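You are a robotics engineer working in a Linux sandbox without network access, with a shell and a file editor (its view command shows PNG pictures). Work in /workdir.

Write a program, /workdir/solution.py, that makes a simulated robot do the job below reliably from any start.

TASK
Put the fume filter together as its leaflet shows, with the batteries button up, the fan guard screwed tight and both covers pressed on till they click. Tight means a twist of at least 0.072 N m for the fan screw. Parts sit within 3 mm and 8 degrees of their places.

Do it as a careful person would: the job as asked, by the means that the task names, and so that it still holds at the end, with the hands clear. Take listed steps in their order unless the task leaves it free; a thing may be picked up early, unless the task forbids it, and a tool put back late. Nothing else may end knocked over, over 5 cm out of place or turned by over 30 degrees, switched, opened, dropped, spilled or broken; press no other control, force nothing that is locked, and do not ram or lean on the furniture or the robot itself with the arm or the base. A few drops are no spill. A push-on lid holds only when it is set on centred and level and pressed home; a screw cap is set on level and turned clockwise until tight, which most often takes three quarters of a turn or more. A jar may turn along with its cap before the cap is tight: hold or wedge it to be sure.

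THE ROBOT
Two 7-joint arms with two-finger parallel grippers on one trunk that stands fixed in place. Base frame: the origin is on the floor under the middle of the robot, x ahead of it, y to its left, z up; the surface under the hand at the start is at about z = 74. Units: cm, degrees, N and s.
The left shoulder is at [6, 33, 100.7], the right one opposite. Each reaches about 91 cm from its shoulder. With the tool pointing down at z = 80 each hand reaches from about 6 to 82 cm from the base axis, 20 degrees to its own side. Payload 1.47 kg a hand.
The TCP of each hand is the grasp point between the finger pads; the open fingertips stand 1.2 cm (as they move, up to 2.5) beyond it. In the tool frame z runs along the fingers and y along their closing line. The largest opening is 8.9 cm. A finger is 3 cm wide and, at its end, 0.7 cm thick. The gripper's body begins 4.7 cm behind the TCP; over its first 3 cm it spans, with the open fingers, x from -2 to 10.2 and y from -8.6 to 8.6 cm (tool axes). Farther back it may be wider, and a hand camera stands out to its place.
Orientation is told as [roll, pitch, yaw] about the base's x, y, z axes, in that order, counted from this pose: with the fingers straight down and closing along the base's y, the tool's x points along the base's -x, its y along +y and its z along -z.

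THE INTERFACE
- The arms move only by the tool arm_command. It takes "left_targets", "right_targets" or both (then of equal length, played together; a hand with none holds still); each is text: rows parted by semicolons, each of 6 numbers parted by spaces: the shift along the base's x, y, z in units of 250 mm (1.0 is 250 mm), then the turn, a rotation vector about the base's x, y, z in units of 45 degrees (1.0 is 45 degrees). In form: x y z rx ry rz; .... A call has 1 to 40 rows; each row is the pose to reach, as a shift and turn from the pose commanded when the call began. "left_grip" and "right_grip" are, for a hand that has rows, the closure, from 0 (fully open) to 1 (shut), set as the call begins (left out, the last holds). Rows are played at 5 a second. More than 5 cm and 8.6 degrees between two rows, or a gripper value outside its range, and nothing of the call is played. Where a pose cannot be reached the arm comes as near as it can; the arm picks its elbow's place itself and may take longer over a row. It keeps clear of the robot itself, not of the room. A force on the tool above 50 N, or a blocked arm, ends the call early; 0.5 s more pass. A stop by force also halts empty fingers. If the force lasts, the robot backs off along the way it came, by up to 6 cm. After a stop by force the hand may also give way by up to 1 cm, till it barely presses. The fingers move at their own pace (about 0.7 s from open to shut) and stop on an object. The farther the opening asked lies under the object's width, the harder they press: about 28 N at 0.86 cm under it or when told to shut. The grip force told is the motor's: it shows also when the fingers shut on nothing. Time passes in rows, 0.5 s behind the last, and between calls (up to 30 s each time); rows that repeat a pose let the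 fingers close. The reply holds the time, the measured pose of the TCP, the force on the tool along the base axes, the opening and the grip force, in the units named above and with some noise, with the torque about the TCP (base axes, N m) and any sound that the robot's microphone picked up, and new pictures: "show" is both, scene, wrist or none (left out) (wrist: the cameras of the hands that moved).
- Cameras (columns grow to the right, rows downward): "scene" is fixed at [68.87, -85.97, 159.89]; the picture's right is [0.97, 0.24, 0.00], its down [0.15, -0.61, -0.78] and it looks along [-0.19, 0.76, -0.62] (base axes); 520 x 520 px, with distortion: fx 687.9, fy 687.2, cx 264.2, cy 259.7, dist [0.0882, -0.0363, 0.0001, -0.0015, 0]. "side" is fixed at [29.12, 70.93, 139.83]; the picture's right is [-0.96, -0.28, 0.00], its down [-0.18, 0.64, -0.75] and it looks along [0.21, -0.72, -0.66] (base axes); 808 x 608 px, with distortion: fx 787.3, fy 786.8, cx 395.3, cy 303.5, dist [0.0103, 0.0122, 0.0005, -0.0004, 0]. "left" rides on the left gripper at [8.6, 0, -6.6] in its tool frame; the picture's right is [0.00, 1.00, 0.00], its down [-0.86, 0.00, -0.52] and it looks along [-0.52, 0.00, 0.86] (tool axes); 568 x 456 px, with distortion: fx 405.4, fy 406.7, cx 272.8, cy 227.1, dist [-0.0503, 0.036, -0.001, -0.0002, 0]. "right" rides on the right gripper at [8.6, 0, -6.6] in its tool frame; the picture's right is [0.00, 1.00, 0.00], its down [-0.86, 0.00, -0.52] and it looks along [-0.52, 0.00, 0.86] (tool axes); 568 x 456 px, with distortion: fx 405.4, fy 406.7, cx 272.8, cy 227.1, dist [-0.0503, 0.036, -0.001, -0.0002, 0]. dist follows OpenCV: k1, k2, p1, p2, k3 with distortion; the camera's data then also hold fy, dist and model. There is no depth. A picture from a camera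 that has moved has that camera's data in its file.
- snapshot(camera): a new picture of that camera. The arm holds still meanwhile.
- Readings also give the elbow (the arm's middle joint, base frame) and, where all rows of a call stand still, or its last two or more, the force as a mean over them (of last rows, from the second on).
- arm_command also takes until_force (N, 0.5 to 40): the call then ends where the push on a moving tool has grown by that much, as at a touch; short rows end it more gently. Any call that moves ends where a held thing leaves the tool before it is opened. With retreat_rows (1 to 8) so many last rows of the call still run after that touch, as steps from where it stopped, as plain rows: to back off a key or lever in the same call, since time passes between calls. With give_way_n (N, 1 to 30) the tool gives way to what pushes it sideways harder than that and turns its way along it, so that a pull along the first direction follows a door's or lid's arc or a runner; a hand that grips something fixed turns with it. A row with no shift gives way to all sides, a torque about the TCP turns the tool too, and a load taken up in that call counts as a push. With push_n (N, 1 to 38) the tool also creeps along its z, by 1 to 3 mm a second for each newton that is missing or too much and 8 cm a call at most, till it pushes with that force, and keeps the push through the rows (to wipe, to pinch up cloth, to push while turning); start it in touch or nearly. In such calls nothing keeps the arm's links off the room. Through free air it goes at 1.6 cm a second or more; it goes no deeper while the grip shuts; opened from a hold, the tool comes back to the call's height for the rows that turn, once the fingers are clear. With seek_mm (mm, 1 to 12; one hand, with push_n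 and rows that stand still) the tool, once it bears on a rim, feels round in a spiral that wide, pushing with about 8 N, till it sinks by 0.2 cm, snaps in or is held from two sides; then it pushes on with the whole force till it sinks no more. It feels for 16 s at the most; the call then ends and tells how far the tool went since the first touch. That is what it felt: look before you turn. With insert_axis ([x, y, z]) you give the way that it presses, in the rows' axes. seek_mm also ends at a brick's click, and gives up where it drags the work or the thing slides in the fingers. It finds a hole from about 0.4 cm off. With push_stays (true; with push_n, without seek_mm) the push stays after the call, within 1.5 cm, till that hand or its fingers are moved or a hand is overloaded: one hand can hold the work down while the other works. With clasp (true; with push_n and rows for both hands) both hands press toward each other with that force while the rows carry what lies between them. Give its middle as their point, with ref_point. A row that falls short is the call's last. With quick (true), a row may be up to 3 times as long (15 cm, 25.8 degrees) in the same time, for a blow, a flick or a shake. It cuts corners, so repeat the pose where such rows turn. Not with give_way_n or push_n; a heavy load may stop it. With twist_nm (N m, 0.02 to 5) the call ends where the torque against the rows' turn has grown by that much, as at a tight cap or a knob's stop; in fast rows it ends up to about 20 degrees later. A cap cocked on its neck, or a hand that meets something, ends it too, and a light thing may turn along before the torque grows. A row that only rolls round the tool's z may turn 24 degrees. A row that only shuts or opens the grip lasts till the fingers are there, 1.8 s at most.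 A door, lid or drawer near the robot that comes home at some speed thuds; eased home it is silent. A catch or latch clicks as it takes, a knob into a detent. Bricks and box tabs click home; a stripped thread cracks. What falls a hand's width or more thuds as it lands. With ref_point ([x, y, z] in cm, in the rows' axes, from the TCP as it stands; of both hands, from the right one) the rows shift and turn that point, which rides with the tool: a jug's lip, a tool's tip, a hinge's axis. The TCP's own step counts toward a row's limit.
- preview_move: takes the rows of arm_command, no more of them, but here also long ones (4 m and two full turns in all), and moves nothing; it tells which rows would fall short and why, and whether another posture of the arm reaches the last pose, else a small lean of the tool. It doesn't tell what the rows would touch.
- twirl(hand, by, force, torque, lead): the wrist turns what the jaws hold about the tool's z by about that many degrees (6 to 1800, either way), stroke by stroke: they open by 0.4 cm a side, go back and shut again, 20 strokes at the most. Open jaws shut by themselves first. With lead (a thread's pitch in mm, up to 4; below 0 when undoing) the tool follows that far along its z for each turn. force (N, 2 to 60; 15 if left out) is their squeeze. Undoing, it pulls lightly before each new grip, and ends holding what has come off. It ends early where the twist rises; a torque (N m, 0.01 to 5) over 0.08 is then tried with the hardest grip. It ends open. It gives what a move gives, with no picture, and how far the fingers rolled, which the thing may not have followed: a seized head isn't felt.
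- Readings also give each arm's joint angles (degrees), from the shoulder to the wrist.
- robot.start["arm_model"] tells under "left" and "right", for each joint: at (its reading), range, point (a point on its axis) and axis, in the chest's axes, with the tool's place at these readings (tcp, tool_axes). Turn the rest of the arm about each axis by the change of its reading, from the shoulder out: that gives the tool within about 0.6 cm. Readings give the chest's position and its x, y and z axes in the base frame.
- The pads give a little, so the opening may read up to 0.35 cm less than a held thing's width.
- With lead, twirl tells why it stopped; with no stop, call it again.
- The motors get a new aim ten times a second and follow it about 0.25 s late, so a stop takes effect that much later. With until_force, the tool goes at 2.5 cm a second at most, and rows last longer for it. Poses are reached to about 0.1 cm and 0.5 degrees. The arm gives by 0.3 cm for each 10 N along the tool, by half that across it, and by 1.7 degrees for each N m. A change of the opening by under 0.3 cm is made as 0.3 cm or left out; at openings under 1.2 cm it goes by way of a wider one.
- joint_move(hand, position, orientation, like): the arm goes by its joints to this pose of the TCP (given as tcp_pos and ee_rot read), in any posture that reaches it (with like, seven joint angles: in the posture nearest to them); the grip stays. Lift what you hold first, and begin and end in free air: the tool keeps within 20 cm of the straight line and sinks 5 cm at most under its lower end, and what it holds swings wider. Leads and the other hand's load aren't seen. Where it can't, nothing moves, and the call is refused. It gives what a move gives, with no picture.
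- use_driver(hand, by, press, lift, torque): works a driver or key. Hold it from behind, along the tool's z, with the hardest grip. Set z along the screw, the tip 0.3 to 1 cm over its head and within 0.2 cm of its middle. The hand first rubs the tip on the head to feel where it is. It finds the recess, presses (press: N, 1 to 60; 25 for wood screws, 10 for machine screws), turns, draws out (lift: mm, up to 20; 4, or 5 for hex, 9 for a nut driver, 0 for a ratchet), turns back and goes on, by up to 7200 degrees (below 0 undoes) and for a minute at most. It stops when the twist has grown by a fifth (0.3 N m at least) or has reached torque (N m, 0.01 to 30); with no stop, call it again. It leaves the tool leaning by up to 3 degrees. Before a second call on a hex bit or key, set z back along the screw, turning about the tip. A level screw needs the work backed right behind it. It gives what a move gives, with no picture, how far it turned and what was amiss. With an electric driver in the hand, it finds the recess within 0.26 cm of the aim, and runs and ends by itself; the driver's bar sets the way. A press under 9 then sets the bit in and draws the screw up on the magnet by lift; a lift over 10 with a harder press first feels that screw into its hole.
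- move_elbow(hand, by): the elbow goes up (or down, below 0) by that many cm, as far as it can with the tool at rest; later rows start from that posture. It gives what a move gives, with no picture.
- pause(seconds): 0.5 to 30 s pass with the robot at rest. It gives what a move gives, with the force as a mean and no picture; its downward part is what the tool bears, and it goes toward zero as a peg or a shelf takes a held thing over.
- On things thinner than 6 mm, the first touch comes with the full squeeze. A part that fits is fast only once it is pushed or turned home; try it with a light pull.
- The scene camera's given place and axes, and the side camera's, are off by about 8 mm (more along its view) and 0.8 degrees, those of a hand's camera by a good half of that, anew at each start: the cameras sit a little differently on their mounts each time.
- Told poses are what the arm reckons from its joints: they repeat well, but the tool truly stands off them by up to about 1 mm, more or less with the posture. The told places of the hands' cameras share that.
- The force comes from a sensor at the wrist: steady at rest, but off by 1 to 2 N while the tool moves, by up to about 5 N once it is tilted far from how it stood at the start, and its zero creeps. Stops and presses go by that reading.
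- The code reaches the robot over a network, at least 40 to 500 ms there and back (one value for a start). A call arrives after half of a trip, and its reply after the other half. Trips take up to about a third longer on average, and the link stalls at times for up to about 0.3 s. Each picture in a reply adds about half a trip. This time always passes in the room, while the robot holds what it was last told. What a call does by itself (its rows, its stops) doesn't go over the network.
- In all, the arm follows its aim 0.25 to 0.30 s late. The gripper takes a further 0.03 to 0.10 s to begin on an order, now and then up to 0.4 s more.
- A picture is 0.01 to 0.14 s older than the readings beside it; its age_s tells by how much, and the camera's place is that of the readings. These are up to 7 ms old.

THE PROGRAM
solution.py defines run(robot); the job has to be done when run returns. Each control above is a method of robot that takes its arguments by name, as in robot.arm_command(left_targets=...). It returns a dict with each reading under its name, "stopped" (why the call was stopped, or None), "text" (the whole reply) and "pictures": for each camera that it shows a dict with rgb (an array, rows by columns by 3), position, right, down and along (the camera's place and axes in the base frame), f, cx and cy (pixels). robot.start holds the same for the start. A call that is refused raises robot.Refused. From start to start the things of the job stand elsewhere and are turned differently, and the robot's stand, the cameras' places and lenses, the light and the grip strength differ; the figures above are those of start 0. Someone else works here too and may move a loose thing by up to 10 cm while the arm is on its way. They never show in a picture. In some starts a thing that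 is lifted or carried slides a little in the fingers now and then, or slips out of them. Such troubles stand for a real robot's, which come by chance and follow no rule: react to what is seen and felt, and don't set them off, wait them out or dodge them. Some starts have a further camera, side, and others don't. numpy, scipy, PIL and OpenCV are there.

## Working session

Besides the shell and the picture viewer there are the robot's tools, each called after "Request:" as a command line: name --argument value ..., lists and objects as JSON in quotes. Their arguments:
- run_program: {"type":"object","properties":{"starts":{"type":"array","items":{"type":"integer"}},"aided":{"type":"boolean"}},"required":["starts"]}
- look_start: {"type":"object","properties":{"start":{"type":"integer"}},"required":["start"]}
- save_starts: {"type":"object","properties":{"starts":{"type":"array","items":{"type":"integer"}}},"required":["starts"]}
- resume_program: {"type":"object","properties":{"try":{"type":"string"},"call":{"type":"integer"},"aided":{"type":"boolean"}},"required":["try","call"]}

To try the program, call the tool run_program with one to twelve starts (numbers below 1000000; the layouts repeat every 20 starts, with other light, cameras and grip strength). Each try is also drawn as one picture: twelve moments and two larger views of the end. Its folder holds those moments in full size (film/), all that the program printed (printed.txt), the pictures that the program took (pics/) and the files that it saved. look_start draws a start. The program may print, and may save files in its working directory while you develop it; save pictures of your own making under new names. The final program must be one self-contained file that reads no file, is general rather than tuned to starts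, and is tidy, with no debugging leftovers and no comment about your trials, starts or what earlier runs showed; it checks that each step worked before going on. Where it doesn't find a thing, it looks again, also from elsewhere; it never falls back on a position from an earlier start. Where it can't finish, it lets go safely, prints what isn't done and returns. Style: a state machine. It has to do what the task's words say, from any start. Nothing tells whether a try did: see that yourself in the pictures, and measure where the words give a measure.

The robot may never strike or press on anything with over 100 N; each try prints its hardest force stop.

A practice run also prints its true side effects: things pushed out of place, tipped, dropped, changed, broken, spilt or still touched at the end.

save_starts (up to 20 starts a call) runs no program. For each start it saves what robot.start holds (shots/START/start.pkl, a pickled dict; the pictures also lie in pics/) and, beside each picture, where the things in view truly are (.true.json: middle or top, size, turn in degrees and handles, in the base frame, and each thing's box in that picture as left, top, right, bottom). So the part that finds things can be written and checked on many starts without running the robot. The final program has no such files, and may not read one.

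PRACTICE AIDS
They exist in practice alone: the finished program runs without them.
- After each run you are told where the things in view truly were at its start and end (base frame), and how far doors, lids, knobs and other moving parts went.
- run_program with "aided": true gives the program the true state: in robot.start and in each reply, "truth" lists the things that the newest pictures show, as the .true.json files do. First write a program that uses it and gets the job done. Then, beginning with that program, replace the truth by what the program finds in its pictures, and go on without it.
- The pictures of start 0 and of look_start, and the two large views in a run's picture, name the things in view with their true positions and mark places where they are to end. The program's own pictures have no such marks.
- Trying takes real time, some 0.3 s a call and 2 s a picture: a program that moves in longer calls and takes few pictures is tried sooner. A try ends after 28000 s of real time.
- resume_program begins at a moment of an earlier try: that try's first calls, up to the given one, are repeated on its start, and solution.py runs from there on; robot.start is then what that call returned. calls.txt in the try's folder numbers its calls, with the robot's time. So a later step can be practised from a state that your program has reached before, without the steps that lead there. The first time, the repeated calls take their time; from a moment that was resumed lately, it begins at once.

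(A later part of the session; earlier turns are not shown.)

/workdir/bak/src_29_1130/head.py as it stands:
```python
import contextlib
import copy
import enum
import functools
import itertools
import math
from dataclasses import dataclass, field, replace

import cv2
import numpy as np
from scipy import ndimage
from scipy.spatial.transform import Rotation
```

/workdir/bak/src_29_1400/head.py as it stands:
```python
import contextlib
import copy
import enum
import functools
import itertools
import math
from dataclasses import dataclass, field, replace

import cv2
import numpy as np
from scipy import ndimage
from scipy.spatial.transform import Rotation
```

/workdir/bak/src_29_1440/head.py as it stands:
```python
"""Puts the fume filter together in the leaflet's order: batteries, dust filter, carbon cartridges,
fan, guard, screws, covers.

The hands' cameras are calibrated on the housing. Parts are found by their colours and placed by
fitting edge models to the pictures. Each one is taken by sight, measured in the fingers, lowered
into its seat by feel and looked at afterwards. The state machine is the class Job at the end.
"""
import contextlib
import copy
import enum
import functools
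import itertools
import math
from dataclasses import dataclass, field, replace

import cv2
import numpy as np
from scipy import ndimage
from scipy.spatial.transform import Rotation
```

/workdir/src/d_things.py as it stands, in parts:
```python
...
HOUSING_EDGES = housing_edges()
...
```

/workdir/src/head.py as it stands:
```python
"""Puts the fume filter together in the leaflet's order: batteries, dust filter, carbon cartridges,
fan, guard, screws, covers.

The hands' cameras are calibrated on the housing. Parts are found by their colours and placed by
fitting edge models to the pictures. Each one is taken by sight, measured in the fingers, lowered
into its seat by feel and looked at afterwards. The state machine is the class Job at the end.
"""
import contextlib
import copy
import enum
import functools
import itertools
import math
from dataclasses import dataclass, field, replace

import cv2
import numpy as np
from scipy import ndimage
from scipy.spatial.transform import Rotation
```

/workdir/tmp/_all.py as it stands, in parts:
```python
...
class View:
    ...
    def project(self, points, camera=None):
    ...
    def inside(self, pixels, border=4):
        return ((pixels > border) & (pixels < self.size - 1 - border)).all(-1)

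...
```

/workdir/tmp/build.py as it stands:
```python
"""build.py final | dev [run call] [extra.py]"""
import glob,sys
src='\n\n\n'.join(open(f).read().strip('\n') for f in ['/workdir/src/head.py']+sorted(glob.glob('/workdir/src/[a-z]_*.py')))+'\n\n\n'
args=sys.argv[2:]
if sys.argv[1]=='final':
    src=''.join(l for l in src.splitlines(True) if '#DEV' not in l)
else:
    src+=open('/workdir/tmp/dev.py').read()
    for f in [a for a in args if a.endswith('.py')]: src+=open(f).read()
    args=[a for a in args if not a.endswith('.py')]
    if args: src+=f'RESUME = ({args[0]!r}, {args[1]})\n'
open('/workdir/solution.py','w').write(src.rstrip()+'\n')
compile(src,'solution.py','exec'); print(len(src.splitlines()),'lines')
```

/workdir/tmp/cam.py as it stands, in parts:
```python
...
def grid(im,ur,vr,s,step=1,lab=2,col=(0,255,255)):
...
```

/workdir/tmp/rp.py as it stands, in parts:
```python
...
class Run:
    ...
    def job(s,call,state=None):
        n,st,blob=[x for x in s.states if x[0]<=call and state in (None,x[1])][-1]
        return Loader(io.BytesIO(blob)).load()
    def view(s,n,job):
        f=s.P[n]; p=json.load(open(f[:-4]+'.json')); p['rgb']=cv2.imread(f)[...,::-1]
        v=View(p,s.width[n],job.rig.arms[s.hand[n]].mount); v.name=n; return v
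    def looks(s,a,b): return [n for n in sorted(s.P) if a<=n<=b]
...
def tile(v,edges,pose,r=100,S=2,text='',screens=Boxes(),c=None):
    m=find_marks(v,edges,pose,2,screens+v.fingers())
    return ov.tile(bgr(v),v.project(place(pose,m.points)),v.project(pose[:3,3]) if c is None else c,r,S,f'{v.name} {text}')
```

View /workdir/tmp/m.png

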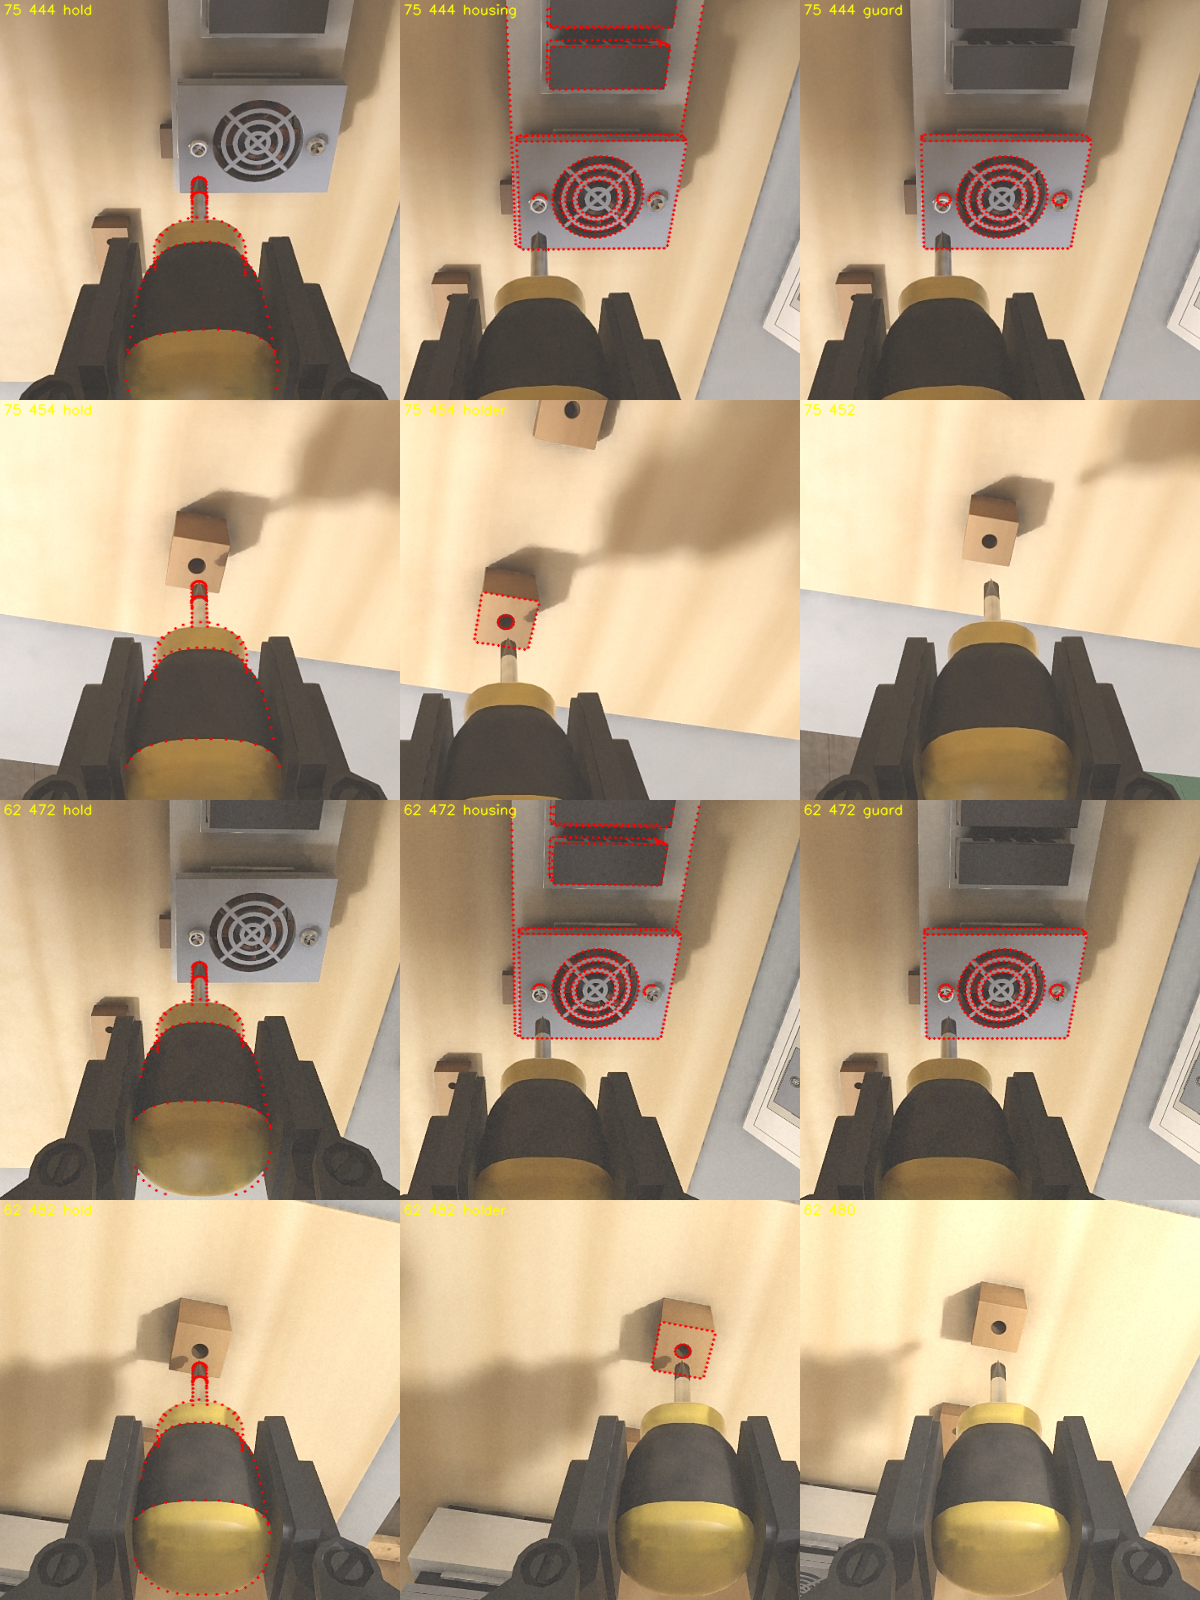

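```bash
cd /workdir/tmp; ./lg 050_start75 455 484 | cut -c1-150 | grep -v look; echo; ./lg 050_start62 483 530 | cut -c1-150| grep -E "==|plan|seated|TOUCH|heard|holder|inspect|sight|lowered"; python3 - <<'E'
from rp import *
T=[]
for name,calls in (('050_start75',(464,483)),('050_start62',(483,529))):
    R=Run(name); job=R.job(calls[0]); L=R.looks(*calls); print(L)
    for n in L:
        v=R.view(n,job); c=v.project(job.world.housing[:3,3])
        if v.inside(c,-60): T.append(cv2.resize(tile(v,HOUSING_EDGES,job.world.housing,220,1,name[9:]),(320,320),interpolation=cv2.INTER_AREA))
ov.grid(T[:12])
E
```

```text
 #455 r n=1 {uf: 4} p=[52.21 -24.28 86.38] r=[-0.2 1.6 -78.1] f=[0.3 0.2 -1.0] w=3.36
 #456 r n=1 {uf: 4} p=[52.08 -24.09 86.16] r=[0.5 1.3 -76.6] f=[-0.1 0.4 -1.3] w=3.36
 #457 r n=1 {uf: 4} p=[52.14 -24.24 85.74] r=[-0.2 1.8 -74.7] f=[0.0 0.0 -1.3] w=3.36
aimed [ 0.05 -0.01 3.22 0.04 0.43 0.31]
 #458 r n=9 {uf: 2} p=[52.14 -24.22 85.46] r=[-0.2 1.8 -74.8] f=[0.1 0.4 0.0] w=3.36 row 8: TOUCH
 #459 r n=5 {uf: 2} p=[52.08 -24.21 85.44] r=[-0.1 1.8 -74.8] f=[0.8 0.6 -0.3] w=3.36 row 5: TOUCH
lowered [-0.01 0.02 2.92 0.07 0.33 0.2 ]
 #461 r n=1 p=[52.07 -24.22 85.94] r=[-0.2 1.8 -74.8] f=[0.3 0.3 -1.6] w=3.36
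 #462 r n=1 p=[52.06 -24.2 85.82] r=[0.3 1.9 -74.8] f=[0.1 0.1 -1.3] w=3.36
 #463 r n=1 p=[52.0 -24.15 85.76] r=[0.4 1.4 -75.3] f=[-0.1 0.2 -1.3] w=3.36
peck [-0.06 0.07 3.24 -0.19 -0.26 -0.31]
 #464 r n=9 {uf: 2} p=[51.95 -24.1 85.15] r=[0.4 1.4 -75.3] f=[0.7 -0.1 -1.1] w=3.36
 #465 r n=9 {uf: 2} p=[52.02 -24.07 82.67] r=[0.4 1.4 -75.3] f=[0.3 0.3 -0.9] w=3.36
lowered [-0.04 0.15 0.15 -0.19 -0.26 -0.31]
 #466 r n=8 {uf: 1.5} p=[52.02 -24.09 82.6] r=[0.4 1.4 -75.3] f=[0.1 0.4 0.0] w=3.36 row 4: TOUCH
 #467 r n=7 {uf: 1.5} p=[52.02 -24.09 82.6] r=[0.4 1.4 -75.3] f=[0.4 0.4 0.0] w=3.36 row 3: TOUCH
lowered [-0.04 0.13 0.08 -0.19 -0.26 -0.31]
 #468 r n=1 {'grip': 0.532} p=[52.03 -24.08 82.6] r=[-0.1 1.3 -75.3] f=[0.3 0.4 -0.3] w=4.16
 #469 r n=3 p=[52.01 -24.08 87.64] r=[0.0 1.3 -75.3] f=[0.3 0.3 -0.2] w=4.16
== CHECK @469 screwdriver setbacks=0 cpu=55 wall=1629
housing [0. 0. 0. 0. 0. 0.] 0.0 0
seated? [26.43 -9.57 1.15 -1.43 1.71 17.71] 0.41
== PLAN @470 blue cover setbacks=0 cpu=56 wall=1631
plan blue cover left FIT tilt 0 w 5.7 7.5 cost 1.17 [ -2.2 -17.5 -2.43 -0. 0.06 112.69] [ -2.1 0. 1.2 -0. 0. 180. ]
== TAKE @470 blue cover setbacks=0 cpu=56 wall=1631
 #471 r joint_mov n=1 p=[27.98 -49.98 105.02] r=[0.0 -0.1 -60.3] f=[-0.2 0.3 0.0] w=4.16
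 #472 l n=1 {'grip': 0.156} p=[28.1 50.01 105.0] r=[0.1 0.0 60.2] f=[-0.2 -0.4 0.6] w=7.43
 #473 l joint_mov n=1 p=[44.13 4.58 84.1] r=[-0.1 0.0 23.2] f=[0.0 -0.2 0.9] w=7.43
sight [-0.04 0.03 0.01 0. -0. -0.08] 0.93
 #475 l n=6 {uf: 4} p=[44.08 4.7 78.14] r=[0.0 0.0 23.1] f=[0.1 -0.1 1.0] w=7.43
sight [-0. -0. 0.01 0. 0. -0.1 ] 0.83
 #477 l n=1 {uf: 4} p=[44.09 4.69 77.64] r=[0.0 0.0 22.6] f=[-0.4 -0.1 0.9] w=7.43
at take [0. 0.01 0. 0. 0.03 0.29]
 #478 l n=1 {'grip': 0.46} p=[44.1 4.68 77.66] r=[0.0 0.0 22.6] f=[-0.3 -0.1 0.9] w=5.73
 #479 l n=2 p=[44.09 4.65 80.62] r=[0.0 0.0 22.6] f=[-0.1 0.0 0.5] w=5.73
== FIT @479 blue cover setbacks=0 cpu=56 wall=1646
 #480 l n=14 p=[61.65 4.66 86.8] r=[-0.3 -0.2 90.4] f=[-0.5 -0.2 0.6] w=5.73
 #482 l n=3 {uf: 5} p=[61.66 4.68 84.29] r=[-0.3 -0.2 90.4] f=[-0.2 -0.3 0.8] w=5.73
slid? 0.81 0.81
hold blue cover [ 0.04 -0. 1.58] [-0.05 0.03 -0.07] [ 0.04 -0. 0.01] 0.77 282
housing [ 0.36 -0.12 -0. 0. 0. 0.13] 0.27 172
 #484 l n=1 {uf: 4} p=[61.67 4.68 84.05] r=[0.2 0.1 90.4] f=[-0.3 -0.2 0.7] w=5.73

 #486 r n=10 {uf: 2} p=[52.01 -24.09 85.83] r=[-1.3 -0.1 98.6] f=[-0.9 -0.6 -0.2] w=3.37 row 10: TOUCH
 #487 r n=4 {uf: 2} p=[51.97 -24.04 85.83] r=[-1.5 0.2 98.6] f=[-1.5 -1.0 -0.5] w=3.37 row 3: TOUCH
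lowered [-0.03 -0.01 2.86 0.03 -0.31 0.33]
 #492 r n=10 {uf: 2} p=[52.05 -24.08 85.83] r=[-1.0 0.3 98.6] f=[-0.7 -0.2 -0.1] w=3.37 row 9: TOUCH
 #493 r n=5 {uf: 2} p=[51.97 -24.08 85.83] r=[-1.4 0.4 98.6] f=[-0.5 0.6 0.2] w=3.37 row 4: TOUCH
lowered [-0.04 -0.06 2.86 -0.18 -0.24 0.33]
 #499 r n=9 {uf: 2} p=[51.99 -23.91 84.39] r=[-1.0 0.3 98.6] f=[-1.1 -1.0 0.3] w=3.37 row 7: TOUCH
 #500 r n=5 {uf: 2} p=[51.98 -23.91 84.36] r=[-1.1 0.3 98.6] f=[-0.9 -0.8 -0.6] w=3.37 row 2: TOUCH
lowered [-0.04 0.11 1.39 -0.13 0.07 0.32]
 #505 r n=10 {uf: 2} p=[52.1 -24.07 85.9] r=[-1.3 -0.1 98.1] f=[-1.2 -0.6 -0.3] w=3.37 row 8: TOUCH
 #506 r n=6 {uf: 2} p=[52.08 -24.07 85.88] r=[-1.3 0.1 98.1] f=[-1.0 -0.7 -0.6] w=3.37 row 4: TOUCH
lowered [ 0.07 -0.04 2.91 0.1 -0.1 -0.18]
lowered [-0.14 0.04 0.17 -0.32 0.04 -0.18]
 #513 r n=8 {uf: 1.5} p=[51.9 -23.96 83.02] r=[-1.1 0.5 98.1] f=[-0.7 -0.6 0.1] w=3.37 row 5: TOUCH
 #514 r n=7 {uf: 1.5} p=[51.89 -23.96 83.02] r=[-1.1 0.5 98.1] f=[-0.8 -0.6 0.2] w=3.37 row 3: TOUCH
lowered [-0.13 0.05 0.05 -0.32 0.04 -0.18]
== CHECK @516 screwdriver setbacks=0 cpu=67 wall=1548
seated? [26.32 -9.52 1.16 -1.58 -1.74 89.32] 0.45
== PLAN @517 blue cover setbacks=0 cpu=67 wall=1550
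plan blue cover right FIT tilt 0 w 5.7 7.5 cost 1.28 [-21.09 -20.47 -2.43 -0.05 0.06 107.63] [ -2.1 0. 1.2 -0. 0. 180. ]
== TAKE @517 blue cover setbacks=0 cpu=67 wall=1550
sight [ 0.08 -0.03 0.01 0. -0.01 0.15] 0.81
sight [-0.04 0.02 0.02 -0. -0. 0.07] 0.74
== FIT @525 blue cover setbacks=0 cpu=68 wall=1565
[470, 474, 476, 481, 483]
[488, 494, 501, 507, 517, 520, 522, 528]
```

View /workdir/tmp/m.png

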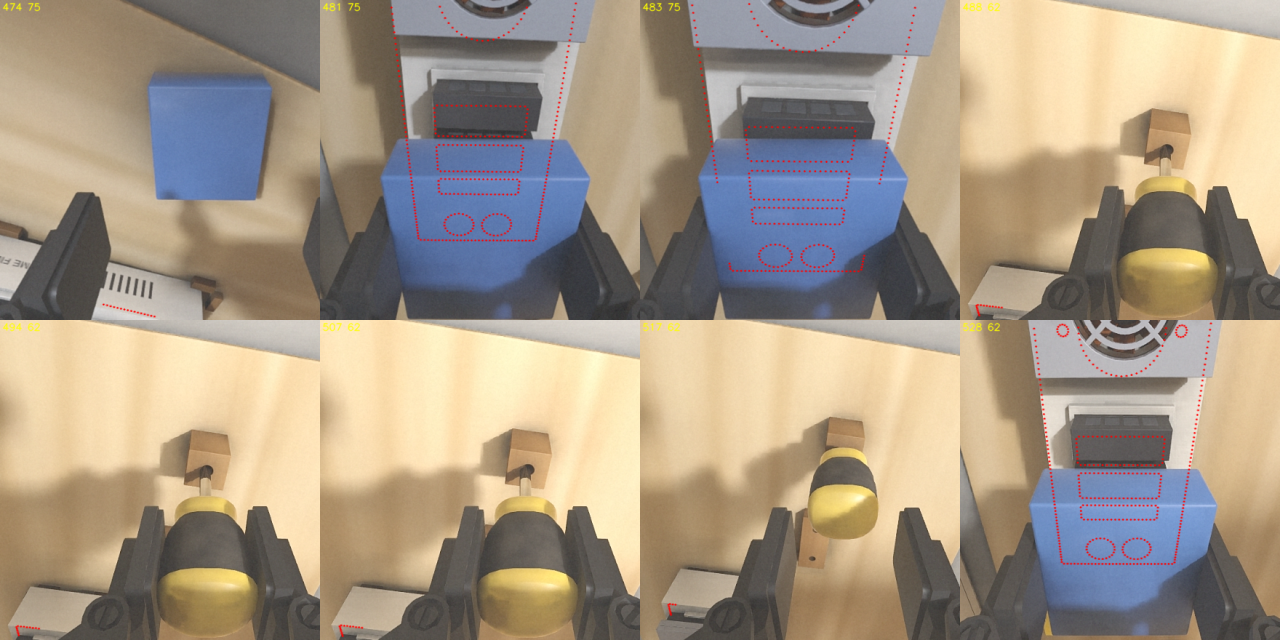

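```bash
cd /workdir; cat > tmp/exp_head.py <<'E'
def tr(robot, cam, keys=("guard", "housing", "fan screw")):
    r = robot.snapshot(camera=cam)
    return "; ".join(f"{t['name'][-7:]} {t['centre']} y{t['yaw']:.0f} t{t.get('tilt')}" for t in r.get("truth") or () if any(k in t["name"] for k in keys))
def mv(robot, h, rows, **k):
    r = robot.arm_command(**{h + "_targets": ";".join(" ".join(str(v / s) for v, s in zip(row, (25,) * 3 + (45,) * 3)) for row in rows)}, **k)
    print(rows[-1], k or "", r[h + "_tcp_pos"], r[h + "_ee_rot"], r[h + "_force"], r[h + "_wrist_torque"], r.get("heard") or "", (r["stopped"] or "")[:50])
    return r
E
cat tmp/exp_head.py > solution.py; cat >> solution.py <<'E'
def run(robot):
    print(robot.start["right_wrist_torque"], tr(robot, "right"))
    mv(robot, "right", [(0,) * 6] * 4)
    for dz in (0.3, 0.3, 0.5, 1, 1, 1):
        mv(robot, "right", [(0, 0, dz, 0, 0, 0)] * 3); print("   ", tr(robot, "right", ("guard",)))
E
```

```text
(no output)
```

Request:
resume_program --try "050_start75" --call 448 --aided true

```text
start 75: the program ran to its end; ended at 934 s after 14 calls; force stops 0; side effects: fume driver is still touched; picture: runs/051_start75/film.png
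truly, at the start (base frame, cm): green battery middle [51.6, -0.7, 77.5], turned 114.0 degrees; green battery middle [60.3, 14.2, 77.5], turned -177.0 degrees; yellow dust filter middle [55.5, 29.0, 77.5], turned -90.0 degrees; carbon cartridge middle [47.3, -6.6, 77.5], turned 118.0 degrees; carbon cartridge middle [42.4, 12.0, 77.5], turned -101.0 degrees; filter fan middle [52.2, 11.5, 75.6], turned 179.0 degrees; fan guard middle [59.6, -27.9, 75.3], turned -118.0 degrees; fan screw middle [69.0, 4.9, 75.2], turned 1.0 degrees; fan screw middle [73.8, 7.6, 74.7], turned 0.0 degrees; green battery cover middle [42.4, 19.1, 76.1], turned -133.0 degrees; blue cartridge cover middle [44.0, 4.7, 76.1], turned -157.0 degrees; stubby screwdriver middle [52.0, -23.6, 79.7], turned 95.0 degrees; fume filter parts board middle [56.0, 2.5, 75.9], turned -90.0 degrees; fume filter housing middle [61.5, 2.5, 76.9], turned -90.0 degrees
truly, at the end (base frame, cm): green battery middle [62.7, 9.9, 77.9], turned 134.0 degrees; green battery middle [60.3, 9.9, 77.9], turned -118.0 degrees; yellow dust filter middle [61.5, 6.9, 77.9], turned -90.0 degrees; carbon cartridge middle [61.5, 2.8, 77.9], turned 90.0 degrees; carbon cartridge middle [61.5, 5.0, 77.9], turned -90.0 degrees; filter fan middle [61.5, -3.0, 79.2], turned 90.0 degrees; fan guard middle [61.6, -2.9, 79.8], turned 90.0 degrees; fan screw middle [58.8, -3.0, 79.4], turned 92.0 degrees; fan screw middle [64.2, -3.0, 79.4], turned 113.0 degrees; green battery cover middle [42.4, 19.1, 76.1], turned -133.0 degrees; blue cartridge cover middle [44.0, 4.7, 76.1], turned -157.0 degrees; stubby screwdriver middle [59.2, -3.0, 89.3], turned 0.0 degrees; fume filter housing middle [61.5, 2.5, 76.9], turned -90.0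 degrees; fume filter parts board middle [56.0, 2.5, 75.9], turned -90.0 degrees; fume filter leaflet middle [86.4, 3.9, 87.3], turned -92.0 degrees; folded teal t-shirt middle [57.6, 54.1, 76.9], turned -89.0 degrees
[-0.04, 0.03, -0.09] n guard [61.6, -3.0, 79.8] y90 t0; n screw [58.8, -3.0, 79.4] y92 t0; n screw [64.2, -3.0, 79.4] y113 t0; housing [61.5, 2.5, 76.9] y-90 t0
(0, 0, 0, 0, 0, 0)  [58.78, -3.01, 88.34] [0.5, 1.8, -174.2] [0.3, 0.0, -0.2] [-0.02, 0.06, -0.05]  
(0, 0, 0.3, 0, 0, 0)  [58.82, -3.02, 88.61] [0.5, 1.9, -174.2] [0.0, 0.2, -1.6] [-0.05, 0.03, -0.01]  
    n guard [61.6, -2.9, 79.8] y90 t0
(0, 0, 0.3, 0, 0, 0)  [58.77, -2.99, 88.93] [0.5, 1.8, -174.1] [0.5, 0.2, -1.4] [-0.03, 0.09, 0.0]  
    n guard [61.6, -2.9, 79.8] y90 t0
(0, 0, 0.5, 0, 0, 0)  [58.8, -3.01, 89.41] [0.5, 1.8, -174.1] [0.4, 0.3, -1.3] [-0.05, 0.09, -0.01]  
    n guard [61.6, -2.9, 79.8] y90 t0
(0, 0, 1, 0, 0, 0)  [58.74, -3.04, 90.45] [0.5, 1.8, -174.1] [0.1, 0.3, -1.3] [-0.05, 0.04, -0.01]  
    n guard [61.6, -2.9, 79.8] y90 t0
(0, 0, 1, 0, 0, 0)  [58.81, -2.99, 91.43] [0.5, 1.8, -174.1] [0.3, 0.1, -1.5] [-0.02, 0.07, -0.01]  
    n guard [61.6, -2.9, 79.8] y90 t0
(0, 0, 1, 0, 0, 0)  [58.77, -2.99, 92.43] [0.5, 1.8, -174.1] [0.1, 0.3, -1.5] [-0.05, 0.04, -0.01]  
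    n guard [61.6, -2.9, 79.8] y90 t0
```

```bash
cd /workdir; python3 tmp/build.py final; cd tmp; ./lg 050_start67 0 900 n | cut -c1-170 | grep -E "==|TROUBLE|plan" | grep -v -E "== (PLAN|CHECK|RECOVER)" | sed -E 's/ cpu=.*//' | head -90
```

```text
2617 lines
== CALIBRATE @0 battery setbacks=0
TROUBLE the housing is not seen clearly
== CALIBRATE @31 battery setbacks=1
TROUBLE the housing is not seen clearly
== CALIBRATE @62 battery setbacks=2
TROUBLE the housing is not seen clearly
== CALIBRATE @93 battery setbacks=3
TROUBLE the housing is not seen clearly
== CALIBRATE @124 battery setbacks=4
== SURVEY @155 battery setbacks=0
plan battery left FIT tilt 0 w 1.8 3.6 cost 1.04 [-10.75 8.99 -1.05 0.01 0.04 147.33] [ -7.4 1.2 -0.6 -0. -0. 150. ]
== TAKE @222 battery setbacks=0
== FIT @232 battery setbacks=0
plan battery right FIT tilt 0 w 1.8 3.6 cost 1.13 [17.36 9.83 -1.05 -0.02 0.02 31.07] [-7.4 -1.2 -0.6 -0. 0. 90. ]
== TAKE @248 battery setbacks=0
== FIT @258 battery setbacks=0
plan yellow filter left FIT tilt 0 w 4.6 6.4 cost 1.78 [-26.35 -6.04 -1. 0.02 0.04 179.94] [ -4.4 0. -0.6 -0. 0. 180. ]
== TAKE @271 yellow filter setbacks=0
== FIT @281 yellow filter setbacks=0
plan carbon cartridge right FIT tilt 0 w 4.6 6.4 cost 1.56 [-18.46 -10.84 -0.99 -0.02 0.03 47.24] [-2.5 0. -0.6 0. 0. 0. ]
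== TAKE @297 carbon cartridge setbacks=0
== FIT @308 carbon cartridge setbacks=0
plan carbon cartridge left FIT tilt 0 w 4.6 6.4 cost 1.69 [ -3.49 -18.22 -1.01 -0.01 0.03 93.76] [ -0.3 0. -0.6 -0. 0. 180. ]
== TAKE @321 carbon cartridge setbacks=0
== FIT @330 carbon cartridge setbacks=0
plan fan left FIT tilt 0 w 5.0 6.8 cost 1.29 [ -0.85 -10.04 -2.9 -0.04 -0.01 -88.8 ] [5.5 0. 0.7 0. 0. 0. ]
== TAKE @346 fan setbacks=0
== FIT @354 fan setbacks=0
TROUBLE the part has slid too far in the fingers
== SET_DOWN @359 fan setbacks=1
plan fan left FIT tilt 0 w 5.0 6.8 cost 1.05 [ -0.09 -15.16 -2.87 -0.03 0.02 0.1 ] [5.5 0. 0.7 0. 0. 0. ]
== TAKE @377 fan setbacks=1.5
== FIT @385 fan setbacks=1.5
TROUBLE the part has slid too far in the fingers
== SET_DOWN @390 fan setbacks=2.5
== SURVEY @408 fan setbacks=3.0
plan fan right FIT tilt 0 w 5.0 6.8 cost 1.16 [ -0.09 -15.15 -2.87 -0.02 -0.05 -179.72] [ 5.5 -0. 0.7 -0. 0. 180. ]
== TAKE @427 fan setbacks=3.0
== FIT @435 fan setbacks=3.0
plan fan guard right FIT tilt 0 w 5.6 7.4 cost 1.69 [30.48 10.23 -3.18 -0.03 0.02 11.69] [ 5.5 0. 1.28 -0. 0. 180. ]
== TAKE @448 fan guard setbacks=0
== FIT @456 fan guard setbacks=0
plan screw right FIT rack tilt 28 w 0.9 2.7 cost 1.27 [ 10.98 -11.12 -3.24 110.12 18.71 -122.34] [ 18.2 -8.5 -1.75 -0. -0. -90. ]
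== TAKE @472 screw setbacks=0
== FIT @486 screw setbacks=0
plan screw right FIT tilt 0 w 0.9 2.7 cost 1.37 [ 18.24 -8.51 -2.3 -0. -0. -90. ] [ 5.5 2.7 1.2 -0. -0. -90. ]
== TAKE @499 screw setbacks=0.5
== FIT @508 screw setbacks=0.5
plan screw right SET_DOWN tilt 84 w 0.9 2.7 cost 1.81 [ -3.52 7.15 -3.24 -35.99 78.39 39.93] [ 0. -12. -3.24 -0. 84. 0. ]
== TAKE @529 screw setbacks=0
TROUBLE the arm was stopped on its way
== LOCATE @533 screw setbacks=1
plan screw right SET_DOWN tilt 84 w 0.9 2.7 cost 3.31 [ -3.57 7.12 -3.24 -36.1 78.35 40.06] [ 0. -12. -3.24 64.84 64.84 -72.01]
== TAKE @543 screw setbacks=1
== SET_DOWN @555 screw setbacks=1
plan screw left FIT rack tilt 28 w 0.9 2.7 cost 1.23 [ 0.06 -12.01 -3.24 65.18 64.6 -72.45] [14.8 -8.5 -1.75 -0. 0. 90. ]
== TAKE @577 screw setbacks=1.5
TROUBLE the fingers met something
== LOCATE @590 screw setbacks=2.5
plan screw right FIT rack tilt 28 w 0.9 2.7 cost 1.56 [ -0.03 -12.08 -3.24 63.62 65.58 -70.72] [14.8 -8.5 -1.75 0. 0. 0. ]
== TAKE @599 screw setbacks=2.5
== FIT @616 screw setbacks=2.5
== SURVEY @629 screw setbacks=3.0
plan screw right FIT tilt 0 w 0.9 2.7 cost 1.25 [14.79 -8.75 -2.3 -0. 0. 30. ] [ 5.5 -2.7 1.2 -0. 0. 30. ]
== TAKE @653 screw setbacks=3.0
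== FIT @663 screw setbacks=3.0
plan screwdriver right DRIVE tilt 0 w 3.3 5.1 cost 0.48 [26.47 -9.52 1.14 0.23 1.32 12. ] [26.5 -9.5 1.15 0. 0. 12. ]
== TAKE @684 screwdriver setbacks=0
== DRIVE @693 screwdriver setbacks=0
== FIT @713 screwdriver setbacks=0
plan blue cover right FIT tilt 0 w 5.7 7.5 cost 1.24 [-27.86 -14.14 -2.42 -0.01 0.03 78.17] [-2.1 -0. 1.2 0. 0. 0. ]
== TAKE @728 blue cover setbacks=0
== FIT @736 blue cover setbacks=0
plan green cover left FIT tilt 0 w 5.4 7.2 cost 1.35 [-25.81 8.29 -2.41 -0.03 -0.01 -95.03] [ -7.4 0. 1.2 -0. 0. 180. ]
== TAKE @752 green cover setbacks=0
== FIT @761 green cover setbacks=0
TROUBLE the part does not go in
== SET_DOWN @807 green cover setbacks=1
TROUBLE something is in the way
== SET_DOWN @815 green cover setbacks=2
TROUBLE something is in the way
== SET_DOWN @823 green cover setbacks=3
TROUBLE something is in the way
== SET_DOWN @831 green cover setbacks=4
TROUBLE something is in the way
== SET_DOWN @839 green cover setbacks=5
TROUBLE something is in the way
== FINISH @846 green cover setbacks=6
```

```bash
cd /workdir; ls; wc -l src/*.py; ls tries 2>/dev/null | tail -20
```

```text
bak
pics
runs
shots
solution.py
src
start0
tmp
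   160 src/a_geometry.py
   103 src/b_robot_model.py
   368 src/c_vision.py
   251 src/d_things.py
   115 src/e_calibration.py
   466 src/f_search.py
   284 src/g_planning.py
   299 src/h_arm.py
    20 src/head.py
   573 src/i_job.py
  2639 total
```

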